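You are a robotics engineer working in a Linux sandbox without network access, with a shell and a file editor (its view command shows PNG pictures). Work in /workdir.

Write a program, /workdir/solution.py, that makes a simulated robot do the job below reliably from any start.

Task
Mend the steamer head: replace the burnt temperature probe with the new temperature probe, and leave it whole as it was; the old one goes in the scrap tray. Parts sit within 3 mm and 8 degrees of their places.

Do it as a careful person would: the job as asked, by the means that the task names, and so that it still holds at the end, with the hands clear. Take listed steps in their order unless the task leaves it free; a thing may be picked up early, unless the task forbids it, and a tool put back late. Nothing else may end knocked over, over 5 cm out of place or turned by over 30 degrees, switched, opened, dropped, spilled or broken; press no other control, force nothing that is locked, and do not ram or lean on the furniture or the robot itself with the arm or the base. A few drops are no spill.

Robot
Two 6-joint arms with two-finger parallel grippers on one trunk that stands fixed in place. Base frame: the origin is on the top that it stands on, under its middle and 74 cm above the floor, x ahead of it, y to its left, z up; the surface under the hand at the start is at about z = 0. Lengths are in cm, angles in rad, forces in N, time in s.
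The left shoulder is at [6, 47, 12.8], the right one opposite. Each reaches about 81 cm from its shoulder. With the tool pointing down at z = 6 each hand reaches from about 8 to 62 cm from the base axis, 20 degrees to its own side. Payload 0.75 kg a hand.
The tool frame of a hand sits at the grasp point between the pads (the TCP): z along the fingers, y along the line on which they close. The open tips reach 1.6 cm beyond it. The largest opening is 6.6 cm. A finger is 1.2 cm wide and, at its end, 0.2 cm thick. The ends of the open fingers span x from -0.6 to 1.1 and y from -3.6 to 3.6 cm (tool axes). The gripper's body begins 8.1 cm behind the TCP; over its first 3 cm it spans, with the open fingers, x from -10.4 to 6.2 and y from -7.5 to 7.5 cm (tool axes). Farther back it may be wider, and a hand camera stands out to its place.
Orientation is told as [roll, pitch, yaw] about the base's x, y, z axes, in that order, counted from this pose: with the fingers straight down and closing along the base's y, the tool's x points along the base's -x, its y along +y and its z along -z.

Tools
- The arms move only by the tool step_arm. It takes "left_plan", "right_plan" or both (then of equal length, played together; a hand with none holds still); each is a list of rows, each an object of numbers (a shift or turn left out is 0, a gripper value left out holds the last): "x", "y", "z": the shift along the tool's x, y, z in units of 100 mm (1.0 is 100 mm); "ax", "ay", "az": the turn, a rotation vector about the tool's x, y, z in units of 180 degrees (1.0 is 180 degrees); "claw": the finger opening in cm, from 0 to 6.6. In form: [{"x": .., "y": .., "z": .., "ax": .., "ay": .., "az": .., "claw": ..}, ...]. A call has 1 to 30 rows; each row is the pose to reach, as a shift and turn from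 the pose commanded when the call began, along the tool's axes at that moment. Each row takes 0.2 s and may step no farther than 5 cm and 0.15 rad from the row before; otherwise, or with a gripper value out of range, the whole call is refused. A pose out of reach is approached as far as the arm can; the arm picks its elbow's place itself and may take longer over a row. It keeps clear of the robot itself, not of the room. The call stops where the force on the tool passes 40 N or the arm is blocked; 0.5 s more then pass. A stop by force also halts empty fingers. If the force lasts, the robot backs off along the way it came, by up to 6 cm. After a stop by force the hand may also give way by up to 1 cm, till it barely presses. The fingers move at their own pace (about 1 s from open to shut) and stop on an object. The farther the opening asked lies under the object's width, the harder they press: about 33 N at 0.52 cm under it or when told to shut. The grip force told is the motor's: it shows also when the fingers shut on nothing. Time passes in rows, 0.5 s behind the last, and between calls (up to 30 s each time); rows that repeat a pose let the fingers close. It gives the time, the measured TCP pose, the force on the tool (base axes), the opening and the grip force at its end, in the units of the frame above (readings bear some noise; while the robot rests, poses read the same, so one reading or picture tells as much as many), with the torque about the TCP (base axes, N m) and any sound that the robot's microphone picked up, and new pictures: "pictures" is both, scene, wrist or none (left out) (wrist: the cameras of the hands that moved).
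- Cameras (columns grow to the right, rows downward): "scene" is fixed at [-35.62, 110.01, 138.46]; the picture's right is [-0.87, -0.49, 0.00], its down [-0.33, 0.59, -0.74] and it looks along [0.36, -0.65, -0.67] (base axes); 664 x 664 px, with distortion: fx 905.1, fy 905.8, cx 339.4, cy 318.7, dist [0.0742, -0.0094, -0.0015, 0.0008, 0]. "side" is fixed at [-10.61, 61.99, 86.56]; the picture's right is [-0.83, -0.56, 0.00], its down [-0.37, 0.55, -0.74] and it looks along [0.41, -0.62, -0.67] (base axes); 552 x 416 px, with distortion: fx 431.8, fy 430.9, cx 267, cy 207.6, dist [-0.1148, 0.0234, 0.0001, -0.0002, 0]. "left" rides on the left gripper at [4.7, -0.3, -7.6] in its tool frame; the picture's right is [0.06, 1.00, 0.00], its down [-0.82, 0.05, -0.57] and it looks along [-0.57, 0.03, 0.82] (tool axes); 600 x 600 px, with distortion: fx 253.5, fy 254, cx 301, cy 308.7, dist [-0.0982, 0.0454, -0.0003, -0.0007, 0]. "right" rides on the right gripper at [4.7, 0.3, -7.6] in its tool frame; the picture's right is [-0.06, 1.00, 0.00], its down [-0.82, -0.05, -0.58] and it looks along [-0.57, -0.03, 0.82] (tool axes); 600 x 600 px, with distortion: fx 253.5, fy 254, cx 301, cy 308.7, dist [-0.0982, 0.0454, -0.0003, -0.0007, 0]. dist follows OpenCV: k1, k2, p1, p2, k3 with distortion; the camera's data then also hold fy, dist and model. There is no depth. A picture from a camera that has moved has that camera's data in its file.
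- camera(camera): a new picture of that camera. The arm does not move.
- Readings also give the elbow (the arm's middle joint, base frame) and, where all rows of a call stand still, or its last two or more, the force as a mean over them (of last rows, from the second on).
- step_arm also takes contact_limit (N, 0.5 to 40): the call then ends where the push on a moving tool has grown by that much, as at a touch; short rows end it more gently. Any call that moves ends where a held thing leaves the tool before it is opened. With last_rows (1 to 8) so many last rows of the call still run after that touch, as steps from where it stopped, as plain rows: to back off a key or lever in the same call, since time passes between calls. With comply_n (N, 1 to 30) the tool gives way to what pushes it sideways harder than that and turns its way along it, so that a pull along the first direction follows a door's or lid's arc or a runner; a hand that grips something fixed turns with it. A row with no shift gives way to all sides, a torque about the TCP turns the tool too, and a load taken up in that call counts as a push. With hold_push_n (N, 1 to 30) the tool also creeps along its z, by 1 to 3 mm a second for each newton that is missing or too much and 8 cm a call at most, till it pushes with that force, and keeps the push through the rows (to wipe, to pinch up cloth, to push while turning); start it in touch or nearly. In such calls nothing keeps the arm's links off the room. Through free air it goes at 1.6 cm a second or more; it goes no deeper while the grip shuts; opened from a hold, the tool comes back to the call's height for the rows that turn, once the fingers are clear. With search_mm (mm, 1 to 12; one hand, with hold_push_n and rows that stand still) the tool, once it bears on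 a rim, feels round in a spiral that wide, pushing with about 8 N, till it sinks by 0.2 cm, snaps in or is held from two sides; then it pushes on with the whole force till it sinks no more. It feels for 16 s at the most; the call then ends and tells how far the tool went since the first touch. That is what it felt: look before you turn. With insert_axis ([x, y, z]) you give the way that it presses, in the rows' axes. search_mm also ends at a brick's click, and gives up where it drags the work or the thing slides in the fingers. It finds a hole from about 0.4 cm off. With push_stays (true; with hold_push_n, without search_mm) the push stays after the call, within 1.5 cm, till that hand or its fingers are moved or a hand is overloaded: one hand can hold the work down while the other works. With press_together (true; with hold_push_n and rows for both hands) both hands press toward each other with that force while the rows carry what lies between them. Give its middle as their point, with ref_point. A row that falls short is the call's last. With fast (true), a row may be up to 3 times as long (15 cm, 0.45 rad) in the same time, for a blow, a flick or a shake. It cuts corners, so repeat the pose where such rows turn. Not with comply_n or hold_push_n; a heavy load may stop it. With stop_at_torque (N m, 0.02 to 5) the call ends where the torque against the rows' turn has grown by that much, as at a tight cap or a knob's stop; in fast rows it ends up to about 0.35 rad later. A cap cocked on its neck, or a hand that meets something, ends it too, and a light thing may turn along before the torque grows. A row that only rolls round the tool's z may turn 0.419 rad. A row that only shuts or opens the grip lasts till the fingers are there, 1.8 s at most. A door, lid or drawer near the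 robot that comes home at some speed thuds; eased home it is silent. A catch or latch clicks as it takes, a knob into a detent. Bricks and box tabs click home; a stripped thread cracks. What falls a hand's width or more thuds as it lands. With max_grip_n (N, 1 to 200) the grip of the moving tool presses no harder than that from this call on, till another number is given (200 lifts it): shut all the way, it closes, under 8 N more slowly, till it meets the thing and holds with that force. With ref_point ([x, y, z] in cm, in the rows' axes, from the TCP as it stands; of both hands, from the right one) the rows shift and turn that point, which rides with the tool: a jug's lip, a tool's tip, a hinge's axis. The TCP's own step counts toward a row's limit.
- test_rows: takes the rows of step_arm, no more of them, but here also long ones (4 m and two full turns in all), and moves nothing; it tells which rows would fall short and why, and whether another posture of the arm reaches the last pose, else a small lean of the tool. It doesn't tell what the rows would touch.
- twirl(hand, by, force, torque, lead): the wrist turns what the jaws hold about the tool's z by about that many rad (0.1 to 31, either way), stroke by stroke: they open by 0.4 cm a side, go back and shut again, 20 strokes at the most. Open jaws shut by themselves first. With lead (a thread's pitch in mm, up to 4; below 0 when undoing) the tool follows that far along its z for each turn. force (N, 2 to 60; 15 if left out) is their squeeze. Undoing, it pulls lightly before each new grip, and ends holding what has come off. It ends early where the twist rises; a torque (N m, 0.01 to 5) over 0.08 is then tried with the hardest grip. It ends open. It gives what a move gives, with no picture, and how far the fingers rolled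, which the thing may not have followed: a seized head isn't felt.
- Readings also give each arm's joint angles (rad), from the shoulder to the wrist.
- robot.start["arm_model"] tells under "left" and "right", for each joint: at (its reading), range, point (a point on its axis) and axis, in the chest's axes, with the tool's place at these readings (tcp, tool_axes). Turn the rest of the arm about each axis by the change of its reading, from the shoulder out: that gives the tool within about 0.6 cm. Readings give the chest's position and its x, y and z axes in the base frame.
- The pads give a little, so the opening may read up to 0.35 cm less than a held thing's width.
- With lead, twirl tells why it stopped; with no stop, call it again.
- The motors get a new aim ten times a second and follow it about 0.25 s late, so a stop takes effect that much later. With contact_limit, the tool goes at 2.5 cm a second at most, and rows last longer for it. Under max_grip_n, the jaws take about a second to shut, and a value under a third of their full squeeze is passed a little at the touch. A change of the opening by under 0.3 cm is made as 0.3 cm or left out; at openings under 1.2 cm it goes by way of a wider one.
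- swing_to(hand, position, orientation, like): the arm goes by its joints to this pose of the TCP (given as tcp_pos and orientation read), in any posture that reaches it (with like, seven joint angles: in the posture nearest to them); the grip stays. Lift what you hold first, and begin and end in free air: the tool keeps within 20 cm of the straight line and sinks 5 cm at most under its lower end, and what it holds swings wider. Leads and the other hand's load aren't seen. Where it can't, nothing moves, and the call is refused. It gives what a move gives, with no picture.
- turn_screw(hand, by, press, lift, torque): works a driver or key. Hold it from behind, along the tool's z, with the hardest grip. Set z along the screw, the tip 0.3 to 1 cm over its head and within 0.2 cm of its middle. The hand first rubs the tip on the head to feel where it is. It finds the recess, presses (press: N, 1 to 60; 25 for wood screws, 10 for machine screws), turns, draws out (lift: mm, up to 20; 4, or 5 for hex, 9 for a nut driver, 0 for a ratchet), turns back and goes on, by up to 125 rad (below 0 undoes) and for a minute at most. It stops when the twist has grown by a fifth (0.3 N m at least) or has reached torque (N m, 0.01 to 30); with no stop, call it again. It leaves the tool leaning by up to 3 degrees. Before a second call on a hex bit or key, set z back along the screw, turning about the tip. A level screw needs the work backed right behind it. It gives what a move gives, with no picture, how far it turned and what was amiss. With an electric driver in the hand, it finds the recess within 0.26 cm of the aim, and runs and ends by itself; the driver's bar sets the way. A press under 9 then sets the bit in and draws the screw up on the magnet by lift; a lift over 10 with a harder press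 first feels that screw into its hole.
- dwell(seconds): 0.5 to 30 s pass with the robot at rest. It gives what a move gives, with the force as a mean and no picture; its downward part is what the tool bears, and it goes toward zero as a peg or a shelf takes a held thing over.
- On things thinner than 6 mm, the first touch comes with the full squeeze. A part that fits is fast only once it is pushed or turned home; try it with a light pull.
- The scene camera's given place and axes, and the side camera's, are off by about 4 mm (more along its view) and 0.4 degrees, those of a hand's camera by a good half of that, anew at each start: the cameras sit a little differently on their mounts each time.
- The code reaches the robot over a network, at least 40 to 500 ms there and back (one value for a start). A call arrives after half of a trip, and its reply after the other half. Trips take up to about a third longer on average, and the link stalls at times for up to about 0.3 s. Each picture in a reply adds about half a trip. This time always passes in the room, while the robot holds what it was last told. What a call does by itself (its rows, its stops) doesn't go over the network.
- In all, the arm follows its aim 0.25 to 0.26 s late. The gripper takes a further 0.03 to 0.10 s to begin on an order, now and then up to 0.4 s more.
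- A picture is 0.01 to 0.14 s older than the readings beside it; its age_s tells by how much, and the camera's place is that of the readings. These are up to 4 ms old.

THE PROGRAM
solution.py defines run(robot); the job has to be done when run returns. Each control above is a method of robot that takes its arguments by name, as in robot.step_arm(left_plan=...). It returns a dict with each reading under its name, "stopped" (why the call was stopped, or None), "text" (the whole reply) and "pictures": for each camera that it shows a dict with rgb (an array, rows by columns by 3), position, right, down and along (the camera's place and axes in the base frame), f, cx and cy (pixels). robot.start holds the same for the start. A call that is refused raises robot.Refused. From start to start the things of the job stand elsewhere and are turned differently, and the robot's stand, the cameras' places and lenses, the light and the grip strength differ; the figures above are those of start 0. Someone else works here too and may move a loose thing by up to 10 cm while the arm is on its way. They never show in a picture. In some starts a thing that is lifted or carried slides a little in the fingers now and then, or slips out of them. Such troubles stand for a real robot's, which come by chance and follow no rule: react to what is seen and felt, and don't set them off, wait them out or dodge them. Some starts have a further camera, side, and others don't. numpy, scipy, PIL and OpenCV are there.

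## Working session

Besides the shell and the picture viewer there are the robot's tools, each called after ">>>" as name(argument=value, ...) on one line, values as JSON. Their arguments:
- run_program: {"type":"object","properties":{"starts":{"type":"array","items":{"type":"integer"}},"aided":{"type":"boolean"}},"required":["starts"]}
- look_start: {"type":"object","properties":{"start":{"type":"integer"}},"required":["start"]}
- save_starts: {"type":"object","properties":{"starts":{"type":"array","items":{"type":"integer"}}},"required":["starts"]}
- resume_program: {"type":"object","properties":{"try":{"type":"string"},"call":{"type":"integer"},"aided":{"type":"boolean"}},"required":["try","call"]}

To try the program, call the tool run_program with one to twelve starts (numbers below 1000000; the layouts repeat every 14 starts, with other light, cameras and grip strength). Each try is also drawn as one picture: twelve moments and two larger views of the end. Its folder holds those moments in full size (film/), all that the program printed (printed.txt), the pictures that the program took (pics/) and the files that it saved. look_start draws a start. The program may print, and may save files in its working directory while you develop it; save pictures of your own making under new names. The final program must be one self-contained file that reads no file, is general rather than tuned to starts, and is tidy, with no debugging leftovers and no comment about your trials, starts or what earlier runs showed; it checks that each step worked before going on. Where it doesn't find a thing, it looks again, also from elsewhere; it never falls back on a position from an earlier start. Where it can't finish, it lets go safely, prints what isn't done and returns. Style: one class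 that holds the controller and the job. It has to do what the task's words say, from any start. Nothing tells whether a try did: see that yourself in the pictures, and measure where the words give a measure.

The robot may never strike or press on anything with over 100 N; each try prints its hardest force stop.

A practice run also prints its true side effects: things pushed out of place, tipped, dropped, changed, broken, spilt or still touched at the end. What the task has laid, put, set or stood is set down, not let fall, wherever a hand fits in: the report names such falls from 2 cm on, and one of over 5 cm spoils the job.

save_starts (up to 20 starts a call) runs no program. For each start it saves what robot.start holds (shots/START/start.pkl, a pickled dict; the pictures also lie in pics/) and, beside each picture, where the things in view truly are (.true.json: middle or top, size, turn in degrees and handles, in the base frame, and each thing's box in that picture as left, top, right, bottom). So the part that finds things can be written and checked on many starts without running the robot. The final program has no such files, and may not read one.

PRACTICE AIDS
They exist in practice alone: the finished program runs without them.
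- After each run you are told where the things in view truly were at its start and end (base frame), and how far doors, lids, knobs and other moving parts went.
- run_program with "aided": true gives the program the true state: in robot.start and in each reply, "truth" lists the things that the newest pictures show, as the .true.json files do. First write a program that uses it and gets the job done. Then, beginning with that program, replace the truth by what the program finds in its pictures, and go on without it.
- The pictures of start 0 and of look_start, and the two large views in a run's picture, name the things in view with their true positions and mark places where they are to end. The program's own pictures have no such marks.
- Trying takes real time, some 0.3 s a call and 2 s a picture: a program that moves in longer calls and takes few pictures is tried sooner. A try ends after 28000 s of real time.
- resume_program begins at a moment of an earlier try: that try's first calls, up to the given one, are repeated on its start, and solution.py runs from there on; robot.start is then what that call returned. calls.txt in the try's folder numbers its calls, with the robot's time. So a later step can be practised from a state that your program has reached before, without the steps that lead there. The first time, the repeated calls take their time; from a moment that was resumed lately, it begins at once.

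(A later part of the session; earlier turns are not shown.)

View /tmp/m_a.png

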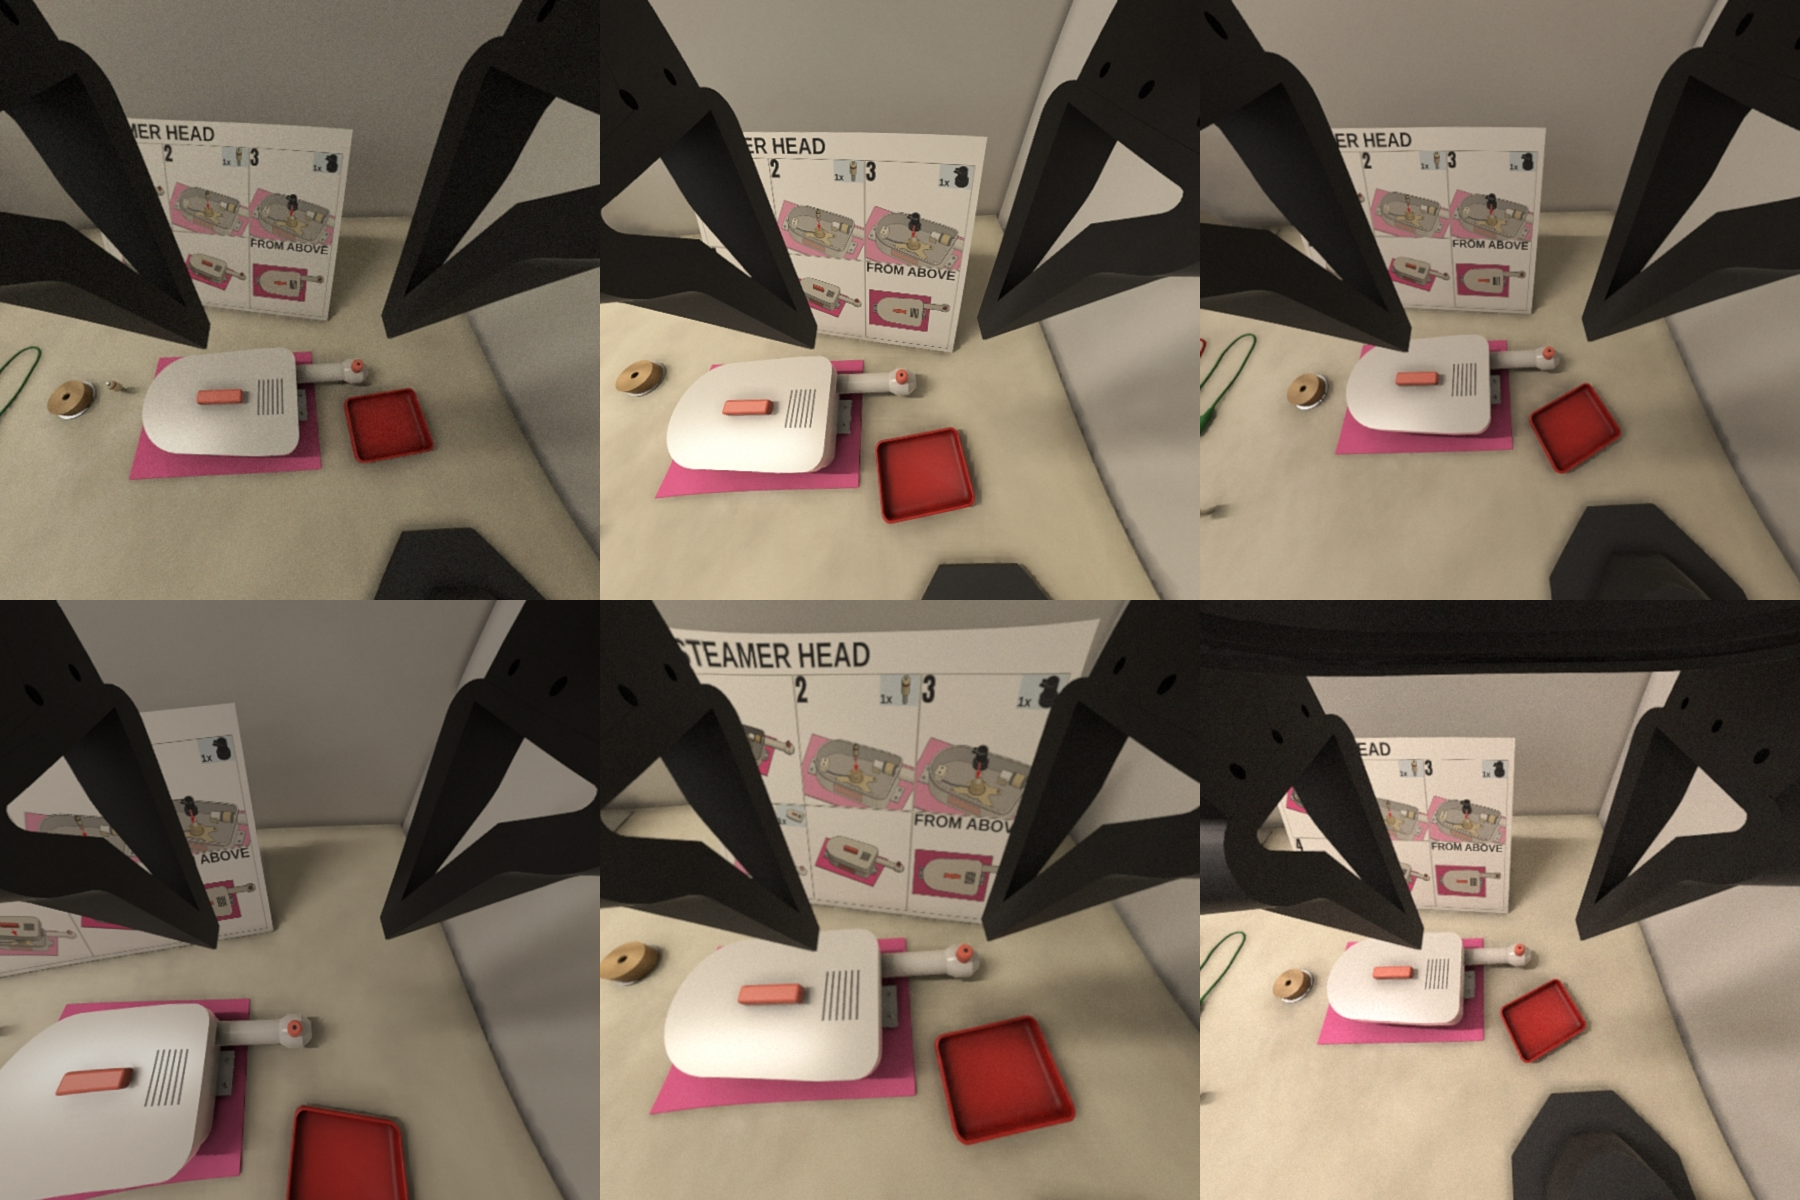

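View /tmp/z.png

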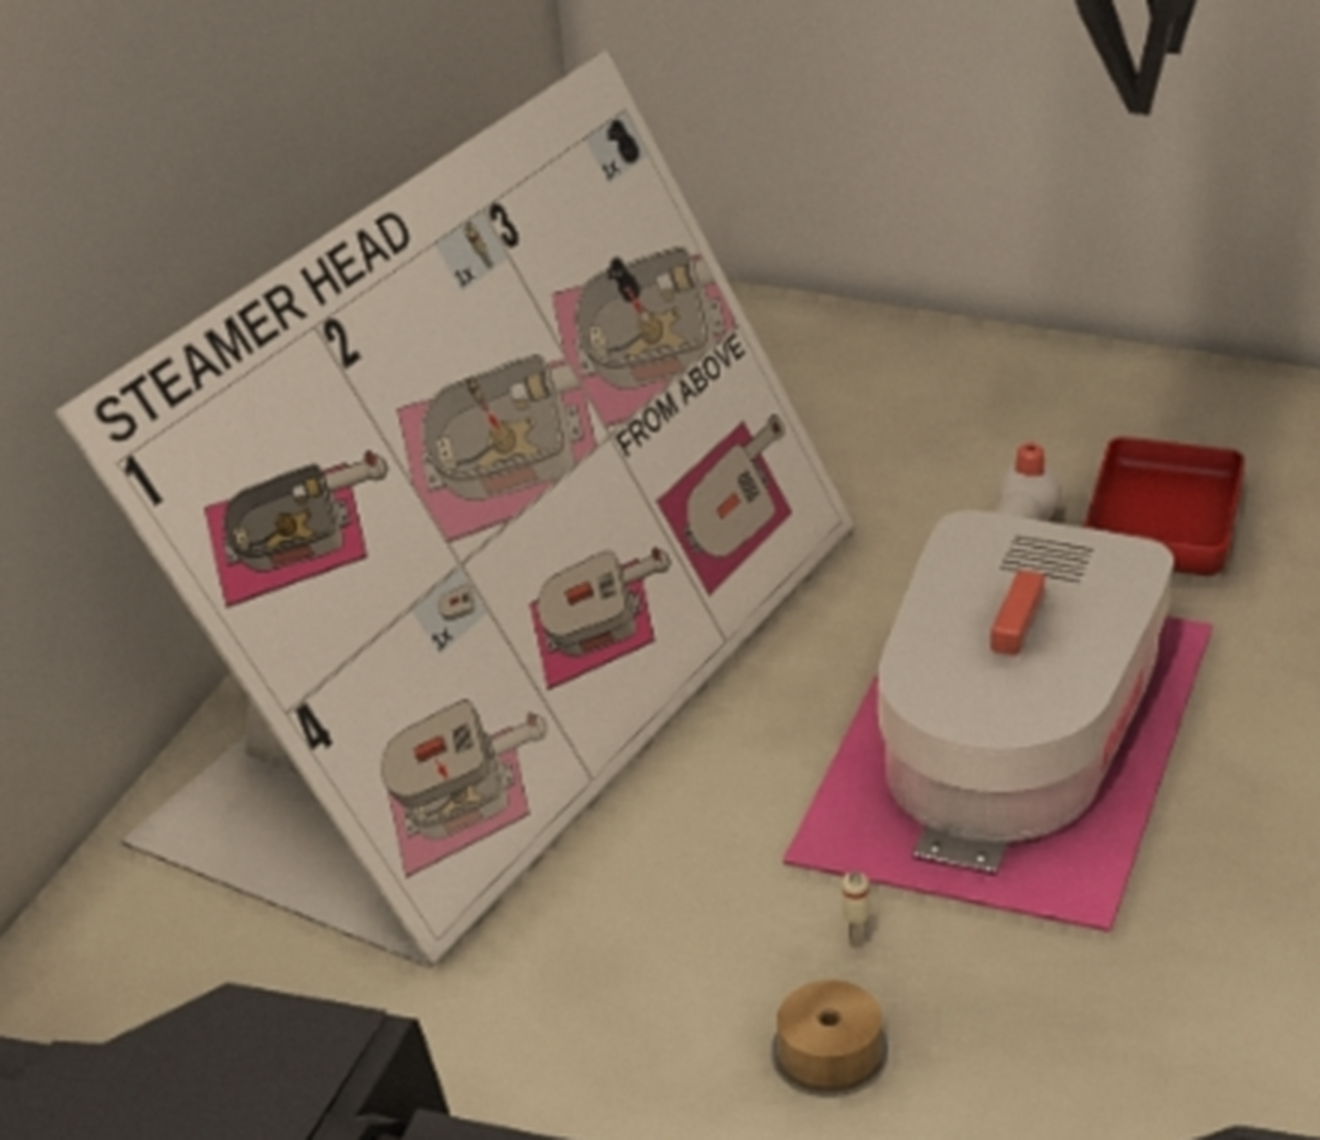

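```bash
cd /workdir && python3 - <<'E'
import pickle,numpy as np
from scipy.spatial.transform import Rotation as Ro
np.set_printoptions(precision=3,suppress=True,linewidth=200)
for s in range(20):
    d=pickle.load(open(f'shots/{s}/start.pkl','rb'))
    R=Ro.from_euler('xyz',d['right_orientation']).as_matrix()@np.diag([-1,1,-1.])
    p=d['pictures']['right']
    print(s,R.T@(p['position']-d['right_tcp_pos']),R.T@p['right'],R.T@p['along'],p['f'],p['cx'],p['cy'],p['dist'][:2],p['model'],p['rgb'].shape,'|',d['pictures']['scene']['f'],d['pictures']['scene']['rgb'].shape,d['pictures']['scene']['model'],d['pictures']['side']['position'],d['pictures']['side']['f'])
E
mkdir -p dev && cat > dev/base.py <<'E'
import numpy as np, cv2, pickle
from scipy.spatial.transform import Rotation as Ro
np.set_printoptions(precision=2, suppress=True, linewidth=200)
R0 = np.diag([-1., 1., -1.])
def rot(roll=0, pitch=0, yaw=0):
    return Ro.from_euler('xyz', [roll, pitch, yaw]).as_matrix() @ R0
def down(yaw=0, lean=0):
    return Ro.from_euler('z', yaw).as_matrix() @ Ro.from_euler('y', lean).as_matrix() @ R0
class Dev:
    def __init__(s, robot):
        s.r = robot; s.last = robot.start; s.log = []
        s.cmd = {h: s.pose(h) for h in ('left', 'right')}
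    def pose(s, h='right'):
        return np.array(s.last[h + '_tcp_pos']), rot(*s.last[h + '_orientation'])
    def note(s, tag, h='right'):
        r = s.last; p, R = s.pose(h); cp, cR = s.cmd[h]
        print(tag, 't', r['time'], 'pos', p, 'd', p - cp, 'dR', np.degrees(Ro.from_matrix(R @ cR.T).as_rotvec()), 'F', r[h + '_wrist_force'], 'T', r[h + '_torque'], 'open', r[h + '_opening'], r[h + '_finger_force'], 'stop', r['stopped'])
        s.log.append((tag, r, dict(s.cmd)))
    def go(s, p=None, R=None, claw=None, h='right', step=3., hold=0, tag='', **kw):
        p0, Q0 = s.cmd[h]
        p = p0 if p is None else np.array(p, float); R = Q0 if R is None else R
        d = Q0.T @ (p - p0); w = Ro.from_matrix(Q0.T @ R).as_rotvec()
        n = max(1, int(np.ceil(max(np.linalg.norm(d) / step, np.linalg.norm(w) / .14))))
        n = min(n, 30 - hold)
        rows = []
        for i in list(range(1, n + 1)) + [n] * hold:
            row = dict(zip(('x', 'y', 'z', 'ax', 'ay', 'az'), map(float, np.r_[d / 10, w / np.pi] * i / n)))
            if claw is not None: row['claw'] = claw
            rows.append(row)
        s.last = s.r.step_arm(**{h + '_plan': rows}, **kw)
        s.cmd[h] = (p, R)
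        s.note(tag, h)
        if s.last['stopped']: print(s.last['text']); s.cmd[h] = s.pose(h)
        return s.last
    def save(s):
        pickle.dump(s.log, open('log.pkl', 'wb'))
E
cat > dev/x1.py <<'E'
def run(robot):
    d = Dev(robot)
    print(robot.start.get('truth'))
    d.go([31.6,-20.7,22], down(0), hold=2, tag='above', pictures='wrist')
    print(d.last['text']); print([k for k in d.last])
    d.go(claw=0, tag='shut', pictures='wrist')
    d.go(claw=3, tag='3', pictures='wrist')
    d.go([31.6,-20.7,16], down(np.pi/2), hold=2, tag='above90', pictures='both')
    d.go([31.6,-20.7,11], hold=2, tag='near', pictures='both')
    d.go([31.6,-20.7,9.3], hold=2, step=1, tag='at', pictures='both')
    d.go(claw=0, tag='grip', pictures='both')
    for z in (9.6,9.9,10.3,10.8,11.5,12.5):
        d.go([31.6,-20.7,z], hold=2, step=1, tag='lift')
    d.go([31.6,-20.7,20], hold=2, step=1, tag='lift', pictures='both')
    d.go([15,-20.7,20], hold=2, step=2, tag='aside', pictures='both')
    d.go([15,-20.7,6], hold=2, step=2, tag='down')
    d.go([15,-20.7,4], step=.5, tag='down', contact_limit=5, pictures='both')
    d.go(claw=4, tag='open')
    d.go([15,-20.7,18], hold=2, step=2, tag='up', claw=6.6)
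    d.go([31.6,-20.7,18], down(0), hold=2, tag='look', pictures='both')
    d.go([31.6,-20.7,13], down(0), hold=2, tag='look', pictures='wrist')
    d.go([31.6,-20.7,13], down(np.pi/2), hold=2, tag='look', pictures='wrist')
    d.go([31.6,-20.7,13], down(-np.pi/2), hold=2, tag='look', pictures='wrist')
    d.go([31.6,-20.7,13], down(0,.6), hold=2, tag='look', pictures='wrist')
    print(d.last.get('truth'))
    d.save()
E
cat dev/base.py dev/x1.py > solution.py
```

```text
0 [ 4.752  0.332 -7.615] [-0.059  0.998  0.002] [-0.574 -0.035  0.818] 253.5 301.0 308.7 [-0.098  0.045] radial (600, 600, 3) | 905.1 (664, 664, 3) radial [-10.61  61.99  86.56] 431.8
1 [ 4.635  0.35  -7.637] [-0.057  0.998 -0.   ] [-0.575 -0.033  0.817] 253.5 301.0 308.7 [-0.098  0.045] radial (600, 600, 3) | 760.6 (664, 664, 3) radial [-39.66 -50.94  66.88] 514.6
2 [ 4.805  0.272 -7.659] [-0.059  0.998 -0.002] [-0.575 -0.032  0.818] 253.5 301.0 308.7 [-0.098  0.045] radial (600, 600, 3) | 668.0 (664, 664, 3) radial [60.06 72.27 69.45] 430.6
3 [ 4.617  0.202 -7.617] [-0.06   0.998 -0.   ] [-0.574 -0.034  0.818] 253.5 301.0 308.7 [-0.098  0.045] radial (600, 600, 3) | 547.2 (664, 664, 3) radial [-39.65  99.39 148.53] 514.6
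4 [ 4.781  0.158 -7.644] [-0.062  0.998 -0.001] [-0.574 -0.035  0.818] 253.5 301.0 308.7 [-0.098  0.045] radial (600, 600, 3) | 530.4 (664, 664, 3) radial [-42.57 103.83 138.81] 514.6
5 [ 4.683  0.359 -7.629] [-0.059  0.998 -0.001] [-0.573 -0.034  0.819] 253.5 301.0 308.7 [-0.098  0.045] radial (600, 600, 3) | 885.1 (664, 664, 3) radial [-23.84 -36.25  98.18] 472.1
6 [ 4.777  0.386 -7.619] [-0.061  0.998  0.001] [-0.574 -0.035  0.818] 253.5 301.0 308.7 [-0.098  0.045] radial (600, 600, 3) | 507.2 (664, 664, 3) radial [-71.01 117.95  99.75] 514.6
7 [ 4.766  0.284 -7.615] [-0.062  0.998 -0.001] [-0.575 -0.035  0.818] 253.5 301.0 308.7 [-0.098  0.045] radial (600, 600, 3) | 905.1 (664, 664, 3) radial [58.53 54.94 94.25] 514.6
8 [ 4.586  0.221 -7.666] [-0.062  0.998  0.001] [-0.573 -0.036  0.819] 253.5 301.0 308.7 [-0.098  0.045] radial (600, 600, 3) | 532.7 (664, 664, 3) radial [-49.98 116.66 121.13] 514.6
9 [ 4.648  0.328 -7.666] [-0.059  0.998 -0.001] [-0.573 -0.034  0.819] 253.5 301.0 308.7 [-0.098  0.045] radial (600, 600, 3) | 855.7 (664, 664, 3) radial [-18.41 176.86 144.33] 514.6
10 [ 4.704  0.178 -7.669] [-0.06   0.998 -0.002] [-0.575 -0.033  0.817] 253.5 301.0 308.7 [-0.098  0.045] radial (600, 600, 3) | 905.1 (664, 664, 3) radial [21.16 67.25 88.97] 396.4
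11 [ 4.714  0.189 -7.639] [-0.059  0.998  0.   ] [-0.574 -0.034  0.818] 253.5 301.0 308.7 [-0.098  0.045] radial (600, 600, 3) | 588.5 (664, 664, 3) radial [10.19 58.21 93.72] 418.5
12 [ 4.622  0.321 -7.609] [-0.06   0.998  0.   ] [-0.574 -0.035  0.818] 253.5 301.0 308.7 [-0.098  0.045] radial (600, 600, 3) | 905.1 (664, 664, 3) radial [55.11 62.42 88.85] 514.6
13 [ 4.642  0.281 -7.656] [-0.058  0.998  0.   ] [-0.576 -0.033  0.817] 253.5 301.0 308.7 [-0.098  0.045] radial (600, 600, 3) | 745.5 (664, 664, 3) radial [-11.97 -52.34  93.53] 374.5
14 [ 4.593  0.296 -7.666] [-0.061  0.998 -0.001] [-0.573 -0.034  0.819] 253.5 301.0 308.7 [-0.098  0.045] radial (600, 600, 3) | 617.2 (664, 664, 3) radial [-60.96 113.62 118.5 ] 514.6
15 [ 4.671  0.226 -7.606] [-0.059  0.998 -0.002] [-0.574 -0.032  0.818] 253.5 301.0 308.7 [-0.098  0.045] radial (600, 600, 3) | 738.0 (664, 664, 3) radial [-35.45  87.97  92.74] 514.6
16 [ 4.623  0.219 -7.642] [-0.06   0.998 -0.   ] [-0.575 -0.034  0.817] 253.5 301.0 308.7 [-0.098  0.045] radial (600, 600, 3) | 634.3 (664, 664, 3) radial [-20.87 119.84 133.25] 514.6
17 [ 4.623  0.331 -7.621] [-0.06   0.998 -0.002] [-0.574 -0.033  0.818] 253.5 301.0 308.7 [-0.098  0.045] radial (600, 600, 3) | 736.8 (664, 664, 3) radial [54.99 53.67 97.32] 514.6
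18 [ 4.781  0.244 -7.624] [-0.06   0.998 -0.   ] [-0.573 -0.035  0.819] 253.5 301.0 308.7 [-0.098  0.045] radial (600, 600, 3) | 731.5 (664, 664, 3) radial [-22.03 -43.92  94.81] 442.8
19 [ 4.599  0.195 -7.66 ] [-0.059  0.998 -0.001] [-0.573 -0.033  0.819] 253.5 301.0 308.7 [-0.098  0.045] radial (600, 600, 3) | 559.6 (664, 664, 3) radial [-42.52  98.03 145.33] 514.6
```

>>> run_program(starts=[1], aided=true)

```text
start 1: the program ran to its end; ended at 49 s after 24 calls; force stops 0; side effects: none; picture: runs/002_start1/film.png
truly, at the start (base frame, cm): new temperature probe middle [34.8, -3.2, 2.4], turned -6.0 degrees; head cover middle [31.6, -20.7, 6.7], turned -90.0 degrees; head scrap top [28.1, -43.3, 0.4], turned -86.0 degrees; machine base middle [35.1, 45.0, 2.3], turned -90.0 degrees; wiring chart middle [63.5, 45.0, 13.3], turned -90.0 degrees; red lead middle [36.9, 24.6, 0.3]; red plug middle [28.0, 26.6, 0.7], turned 90.0 degrees; red plug middle [28.0, 22.4, 0.7], turned 90.0 degrees; scrap tray middle [28.1, -43.3, 1.1], turned -86.0 degrees; green plug middle [28.0, 18.1, 0.7], turned 90.0 degrees; green lead middle [36.9, 16.0, 0.3]; green plug middle [28.0, 13.9, 0.7], turned 90.0 degrees; steamer head leaflet middle [59.1, -17.9, 13.3], turned -101.0 degrees
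truly, at the end (base frame, cm): new temperature probe middle [34.8, -3.2, 2.4], turned -6.0 degrees; contact cap middle [31.6, -20.8, 4.6], turned -90.0 degrees; head cover middle [15.2, -20.7, 2.2], turned -90.0 degrees; head scrap top [28.1, -43.3, 0.4], turned -86.0 degrees; red probe wire middle [29.5, -16.6, 4.2]; brown probe wire middle [33.7, -16.6, 4.2]; machine base middle [35.1, 45.0, 2.3], turned -90.0 degrees; scrap tray middle [28.1, -43.3, 1.1], turned -86.0 degrees; wiring chart middle [63.5, 45.0, 13.3], turned -90.0 degrees; steamer head leaflet middle [59.1, -17.9, 13.3], turned -101.0 degrees; probe holder middle [33.7, 4.0, 1.2], turned -89.0 degrees; red lead middle [36.9, 24.6, 0.3]; red plug middle [28.0, 26.6, 0.7], turned 90.0 degrees; red plug middle [28.0, 22.4, 0.7], turned 90.0 degrees; green plug middle [28.0, 18.1, 0.7], turned 90.0 degrees; green lead middle [36.9, 16.0, 0.3]
top None
look t 45.8 pos [ 31.52 -20.77  13.02] d [-0.08 -0.07  0.02] dR [-0.29  0.17  0.1 ] F [-2.2, -2.3, -0.1] T [0.08, -0.17, 0.03] open 6.6 0.2 stop None
look t 49.2 pos [ 31.42 -20.91  12.97] d [-0.18 -0.21 -0.03] dR [-0.42  0.23 -0.34] F [-5.9, -4.8, -0.3] T [0.12, -0.09, -0.09] open 6.6 0.1 stop None
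[{'name': 'new temperature probe', 'centre': [34.8, -3.2, 2.4], 'size': [1.2, 1.2, 4.7], 'yaw': -6.0, 'tilt': 0, 'foot_top_z': [0.0, 4.7]}, {'name': 'contact cap', 'centre': [31.6, -20.8, 4.6], 'size': [3.4, 3.0, 4.0], 'yaw': -90.0, 'tilt': 0, 'foot_top_z': [2.6, 6.6]}, {'name': 'head cover', 'centre': [15.2, -20.7, 2.2], 'size': [19.8, 13.2, 4.4], 'yaw': -90.0, 'tilt': 0, 'foot_top_z': [0.0, 4.4]}, {'name': 'head scrap', 'top': [28.1, -43.3, 0.4], 'size': [10.4, 7.9], 'yaw': -86.0}, {'name': 'red probe wire', 'centre': [29.5, -16.6, 4.2], 'corners': [[28.0, -15.9, 3.6], [28.0, -17.2, 4.7], [31.2, -19.0, 5.6], [31.0, -14.0, 2.5]], 'top_z': 5.6}, {'name': 'brown probe wire', 'centre': [33.7, -16.6, 4.2], 'corners': [[32.0, -19.0, 5.6], [35.3, -17.2, 4.7], [35.2, -15.9, 3.6], [32.2, -14.0, 2.5]], 'top_z': 5.6}, {'name': 'machine base', 'centre': [35.1, 45.0, 2.3], 'size': [28.4, 19.6, 4.6], 'yaw': -90.0, 'tilt': 0, 'foot_top_z': [0.0, 4.6]}, {'name': 'scrap tray', 'centre': [28.1, -43.3, 1.1], 'size': [11.0, 8.5, 2.2], 'yaw': -86.0, 'tilt': 0, 'foot_top_z': [0.0, 2.2]}, {'name': 'wiring chart', 'centre': [63.5, 45.0, 13.3], 'size': [42.0, 19.3, 26.5], 'yaw': -90.0, 'tilt': 0, 'foot_top_z': [0.0, 26.5]}, {'name': 'steamer head leaflet', 'centre': [59.1, -17.9, 13.3], 'size': [42.0, 19.3, 26.5], 'yaw': -101.0, 'tilt': 0, 'foot_top_z': [0.0, 26.5]}, {'name': 'probe holder', 'centre': [33.7, 4.0, 1.2], 'size': [5.4, 5.4, 2.4], 'yaw': -89.0, 'tilt': 0, 'foot_top_z': [0.0, 2.4]}, {'name': 'red lead', 'centre': [36.9, 24.6, 0.3], 'corners': [[30.2, 26.6, 0.7], [30.2, 22.4, 0.7], [42.0, 23.4, 0.2], [42.0, 26.2, 0.2]], 'top_z': 0.7}, {'name': 'red plug', 'centre': [28.0, 26.6, 0.7], 'size': [1.3, 1.3, 4.6], 'yaw': 90.0, 'tilt': 90, 'foot_top_z': [0.0, 1.3]}, {'name': 'red plug', 'centre':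 [28.0, 22.4, 0.7], 'size': [1.3, 1.3, 4.6], 'yaw': 90.0, 'tilt': 90, 'foot_top_z': [0.0, 1.3]}, {'name': 'green plug', 'centre': [28.0, 18.1, 0.7], 'size': [1.3, 1.3, 4.6], 'yaw': 90.0, 'tilt': 90, 'foot_top_z': [0.0, 1.3]}, {'name': 'green lead', 'centre': [36.9, 16.0, 0.3], 'corners': [[30.2, 18.1, 0.7], [30.2, 13.9, 0.7], [42.4, 14.5, 0.2], [42.3, 17.4, 0.2]], 'top_z': 0.7}]
```

```bash
cd /workdir && ls runs/002_start1 runs/002_start1/pics runs/002_start1/film | tr '\n' ' '; grep -v "^\[{" runs/002_start1/printed.txt | cut -c1-600; cat runs/002_start1/calls.txt | cut -c1-200 | head -5
```

```text
runs/002_start1: calls.txt film film.png log.pkl pics printed.txt solution.py  runs/002_start1/film: 00_0s.png 01_8s.png 02_10s.png 03_11s.png 04_12s.png 05_18s.png 06_22s.png 07_25s.png 08_29s.png 09_35s.png 10_46s.png 11_49s.png  runs/002_start1/pics: 000_left.json 000_left.png 000_right.json 000_right.png 000_scene.json 000_scene.png 000_side.json 000_side.png 001_right.json 001_right.png 002_right.json 002_right.png 003_right.json 003_right.png 004_right.json 004_right.png 004_scene.json 004_scene.png 005_right.json 005_right.png 005_scene.json 005_scene.png 006_right.json 006_right.png 006_scene.json 006_scene.png 007_right.json 007_right.png 007_scene.json 007_scene.png 015_right.json 015_right.png 015_scene.json 015_scene.png 016_right.json 016_right.png 016_scene.json 016_scene.png 018_right.json 018_right.png 018_scene.json 018_scene.png 021_right.json 021_right.png 021_scene.json 021_scene.png 022_right.json 022_right.png 023_right.json 023_right.png 024_right.json 024_right.png 026_right.json 026_right.png above t 2.2 pos [ 31.62 -20.67  22.21] d [0.02 0.03 0.21] dR [ 0.11 -0.23  0.11] F [0.5, 0.9, 2.8] T [-0.04, 0.18, -0.02] open 6.6 0.1 stop None
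time: 2.2
left_tcp_pos: [39.54, 47.07, 20.37]
left_orientation: [0.0, 0.012, 0.0]
left_wrist_force: [1.9, -1.7, 1.6]
left_mean force: [2.28, -0.33, 1.89]
left_torque: [0.1, 0.17, 0.0]
left_opening: 6.6
left_finger_force: 0.0
left_joint angles: [-0.002, -0.066, 0.0, 1.731, 0.0, 1.491, -0.003]
left_elbow: [9.9, 46.99, 43.08]
right_tcp_pos: [31.62, -20.67, 22.21]
right_orientation: [0.002, -0.004, 0.002]
right_wrist_force: [0.5, 0.9, 2.8]
right_mean force: [0.52, 0.13, 2.54]
right_torque: [-0.04, 0.18, -0.02]
right_opening: 6.6
right_finger_force: 0.1
right_joint angles: [0.799, 0.024, 0.0, 1.562, 0.0, 1.552, 0.796]
right_elbow: [10.7, -42.19, 42.71]
right joints allow a turn about the tool's z of: [2.269, -3.84]
chest position: [0.02, 0.03, 12.82]
chest axes: [[1.0, 0.0, 0.0], [0.0, 1.0, 0.0], [0.0, 0.0, 1.0]]
['stopped', 'text', 'time', 'left_tcp_pos', 'left_orientation', 'left_wrist_force', 'left_mean force', 'left_torque', 'left_opening', 'left_finger_force', 'left_joint angles', 'left_elbow', 'right_tcp_pos', 'right_orientation', 'right_wrist_force', 'right_mean force', 'right_torque', 'right_opening', 'right_finger_force', 'right_joint angles', 'right_elbow', "right joints allow a turn about the tool's z of", 'chest position', 'chest axes', 'truth', 'pictures']
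shut t 3.8 pos [ 31.58 -20.64  22.11] d [-0.02  0.06  0.11] dR [ 0.   -0.29  0.11] F [-0.5, -1.2, 1.1] T [0.09, -0.04, 0.03] open 0.0 21.9 stop None
3 t 4.9 pos [ 31.57 -20.64  22.09] d [-0.03  0.06  0.09] dR [ 0.   -0.23  0.11] F [0.5, 1.7, 2.0] T [-0.13, 0.07, 0.0] open 3.0 0.1 stop None
above90 t 8.3 pos [ 31.68 -20.69  16.43] d [0.08 0.01 0.43] dR [ 0.11 -0.57  0.01] F [0.2, 1.4, 2.5] T [-0.09, 0.13, -0.05] open 3.0 0.0 stop None
near t 9.8 pos [ 31.73 -20.65  11.48] d [0.13 0.05 0.48] dR [ 0.12 -0.57  0.13] F [1.5, 0.6, 2.4] T [-0.1, 0.15, -0.01] open 3.0 0.1 stop None
at t 11.2 pos [ 31.78 -20.61   9.69] d [0.18 0.09 0.39] dR [ 0.12 -0.57  0.13] F [1.3, 1.2, 2.8] T [-0.1, 0.13, 0.0] open 3.0 0.1 stop None
grip t 12.2 pos [ 31.58 -20.56   9.6 ] d [-0.02  0.14  0.3 ] dR [ 0.11 -0.11  0.18] F [-2.7, -0.9, 5.1] T [-0.21, 0.08, -0.02] open 1.52 32.3 stop None
lift t 13.4 pos [ 31.58 -20.56   9.6 ] d [-0.02  0.14  0.  ] dR [ 0.11 -0.11  0.18] F [-1.6, -0.6, -1.3] T [0.12, -0.26, 0.03] open 1.52 32.3 stop None
lift t 14.6 pos [ 31.57 -20.56   9.61] d [-0.03  0.14 -0.29] dR [ 0.11 -0.11  0.18] F [-0.1, 1.1, -9.2] T [0.28, -0.33, 0.03] open 1.52 32.2 stop None
lift t 15.7 pos [ 31.57 -20.59   9.88] d [-0.03  0.11 -0.42] dR [-0.17  0.17  0.18] F [1.7, 3.0, -4.2] T [0.22, -0.2, -0.01] open 1.52 31.6 stop None
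lift t 16.9 pos [ 31.56 -20.64  10.07] d [-0.04  0.06 -0.73] dR [-0.4   0.52  0.01] F [2.7, 3.5, -6.4] T [0.15, -0.21, -0.03] open 1.52 32.3 stop None
lift t 18.0 pos [ 31.35 -20.88  10.51] d [-0.25 -0.18 -0.99] dR [-1.09  1.09  0.06] F [0.2, 0.1, -5.3] T [0.11, -0.12, -0.03] open 1.52 31.9 stop None
lift t 19.2 pos [ 31.38 -20.82  11.58] d [-0.22 -0.12 -0.92] dR [-0.97  1.09  0.06] F [0.8, 0.5, -5.2] T [0.11, -0.11, -0.01] open 1.52 31.8 stop None
lift t 21.7 pos [ 31.56 -20.73  19.13] d [-0.04 -0.03 -0.87] dR [-1.09  1.2   0.06] F [0.7, 0.6, -4.1] T [0.12, -0.09, 0.01] open 1.52 31.8 stop None
aside t 24.5 pos [ 15.   -20.6   19.71] d [ 0.    0.1  -0.29] dR [-0.69 -0.    0.01] F [1.7, 4.4, 0.3] T [-0.1, 0.12, -0.02] open 1.52 32.2 stop None
down t 27.0 pos [ 15.13 -20.54   6.33] d [0.13 0.16 0.33] dR [ 0.29 -0.4   0.01] F [0.4, 0.8, 2.5] T [-0.12, 0.08, -0.06] open 1.52 31.8 stop None
down t 28.5 pos [ 15.18 -20.61   4.98] d [0.18 0.09 0.98] dR [ 0.29 -0.4   0.01] F [0.0, 1.6, -0.7] T [0.34, -0.1, 0.01] open 1.52 32.0 stop stopped in row 4 (right hand): the force on the tool changed by as much as was asked; the commanded pose now lies on the row's line, as far along as the tool got
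time: 28.5
left_tcp_pos: [39.51, 47.09, 20.35]
left_orientation: [-0.002, 0.011, 0.002]
left_wrist_force: [0.3, -0.6, 0.3]
left_torque: [-0.01, 0.05, 0.07]
left_opening: 6.6
left_finger_force: 0.0
left_joint angles: [-0.003, -0.068, 0.0, 1.733, 0.002, 1.489, -0.003]
left_elbow: [9.9, 46.99, 43.08]
right_tcp_pos: [15.18, -20.61, 4.98]
right_orientation: [-0.007, -0.005, 1.571]
right_wrist_force: [0.0, 1.6, -0.7]
right_torque: [0.34, -0.1, 0.01]
right_opening: 1.52
right_finger_force: 32.0
right_joint angles: [1.239, -0.066, 0.0, 2.288, -0.007, 0.915, -0.328]
right_elbow: [7.3, -43.31, 43.09]
right joints allow a turn about the tool's z of: [3.316, -2.618]
chest position: [0.02, 0.03, 12.82]
chest axes: [[1.0, 0.0, 0.0], [0.0, 1.0, 0.0], [0.0, 0.0, 1.0]]
stopped in row 4 (right hand): the force on the tool changed by as much as was asked; the commanded pose now lies on the row's line, as far along as the tool got
open t 29.7 pos [ 15.19 -20.8    4.98] d [ 0.01 -0.19  0.  ] dR [-0.57 -0.17 -0.11] F [0.4, -0.5, -0.7] T [0.16, -0.02, -0.05] open 4.03 0.0 stop None
up t 32.1 pos [ 14.77 -20.87  17.36] d [-0.23 -0.17 -0.64] dR [-1.6   0.12 -0.12] F [0.0, 1.0, -4.4] T [0.18, -0.05, 0.01] open 6.6 0.2 stop None
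look t 35.4 pos [ 31.4  -20.8   17.89] d [-0.2  -0.1  -0.11] dR [-0.52  0.4   0.17] F [-4.1, -4.3, -2.2] T [0.09, -0.13, 0.04] open 6.6 0.0 stop None
look t 36.9 pos [ 31.54 -20.64  13.25] d [-0.06  0.06  0.25] dR [-0.17  0.11  0.11] F [0.5, 0.7, 2.6] T [-0.16, 0.03, 0.06] open 6.6 0.1 stop None
look t 40.2 pos [ 31.56 -20.72  13.07] d [-0.04 -0.02  0.07] dR [-0.17  0.11  0.13] F [-0.9, -0.2, 1.7] T [-0.12, 0.0, 0.0] open 6.6 0.0 stop None
look t 45.8 pos [ 31.52 -20.77  13.02] d [-0.08 -0.07  0.02] dR [-0.29  0.17  0.1 ] F [-2.2, -2.3, -0.1] T [0.08, -0.17, 0.03] open 6.6 0.2 stop None
look t 49.2 pos [ 31.42 -20.91  12.97] d [-0.18 -0.21 -0.03] dR [-0.42  0.23 -0.34] F [-5.9, -4.8, -0.3] T [0.12, -0.09, -0.09] open 6.6 0.1 stop None
1 2.2 s step_arm
2 3.8 s step_arm
3 4.9 s step_arm
4 8.3 s step_arm
5 9.8 s step_arm
```

View /workdir/runs/002_start1/film.png

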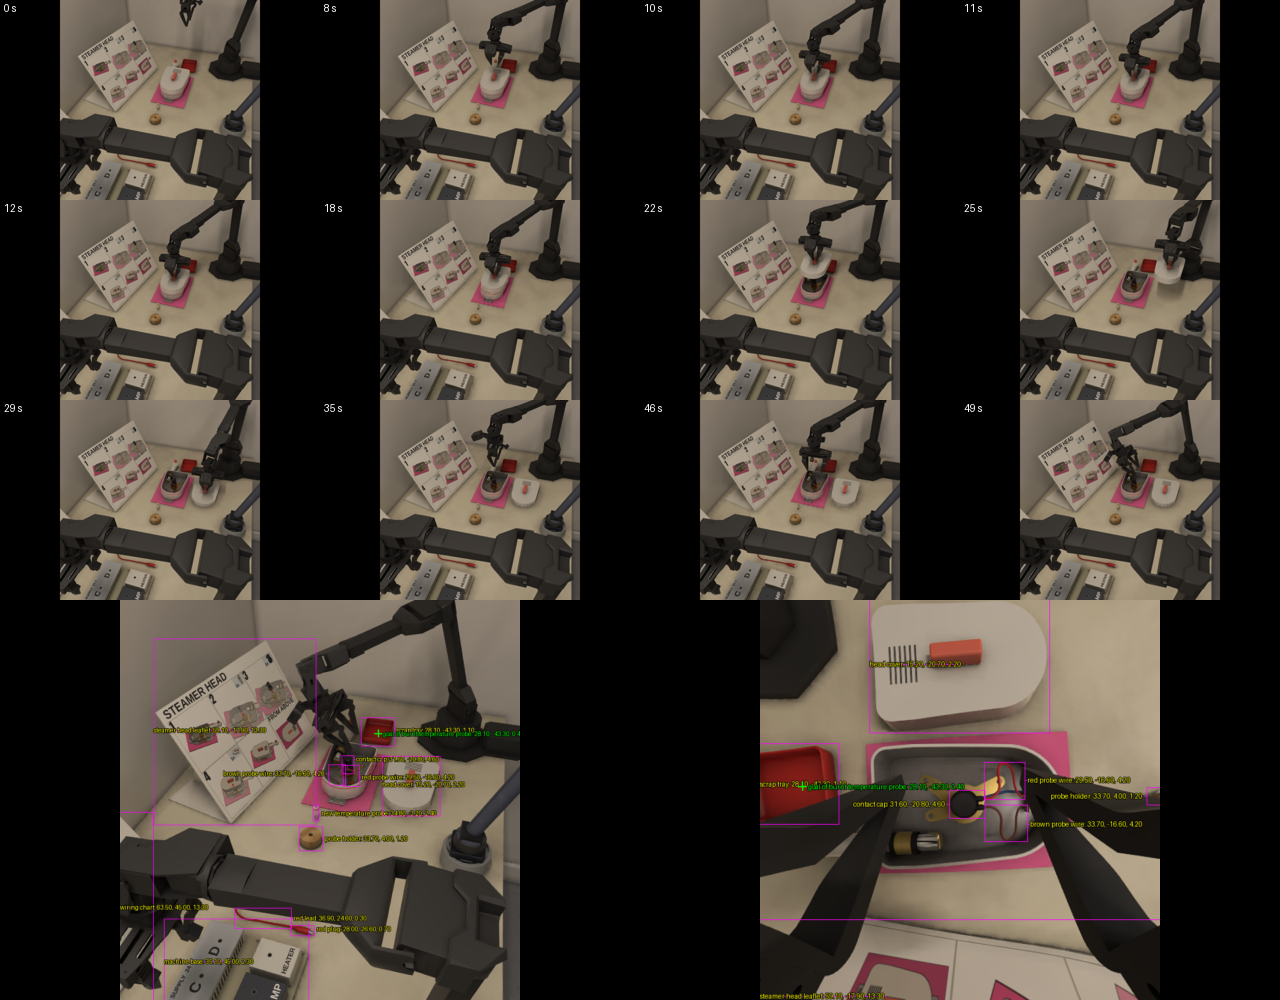

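```bash
cd /workdir && cat > mont.py <<'E'
import sys
from PIL import Image, ImageDraw
# mont.py out cols scale [crop x0,y0,x1,y1 | -] files...
out,cols,scale,crop=sys.argv[1],int(sys.argv[2]),float(sys.argv[3]),sys.argv[4]
ims=[]
for f in sys.argv[5:]:
    im=Image.open(f).convert('RGB')
    if crop!='-': im=im.crop(tuple(map(int,crop.split(','))))
    im=im.resize((int(im.width*scale),int(im.height*scale)),Image.LANCZOS)
    ImageDraw.Draw(im).text((3,3),f.replace('runs/','').replace('pics/','')[-34:],fill=(0,255,0))
    ims.append(im)
w=max(i.width for i in ims);h=max(i.height for i in ims)
W=Image.new('RGB',(w*cols,h*((len(ims)+cols-1)//cols)))
for i,im in enumerate(ims): W.paste(im,(w*(i%cols),h*(i//cols)))
W.save(out)
E
cd runs/002_start1/pics; python3 /workdir/mont.py /tmp/m.png 2 2.2 110,110,490,430 022_right.png 023_right.png 024_right.png 026_right.png;  python3 /workdir/mont.py /tmp/m2.png 3 0.9 - 001_right.png 002_right.png 004_right.png 006_right.png 015_right.png 018_right.png
```

```text
(no output)
```

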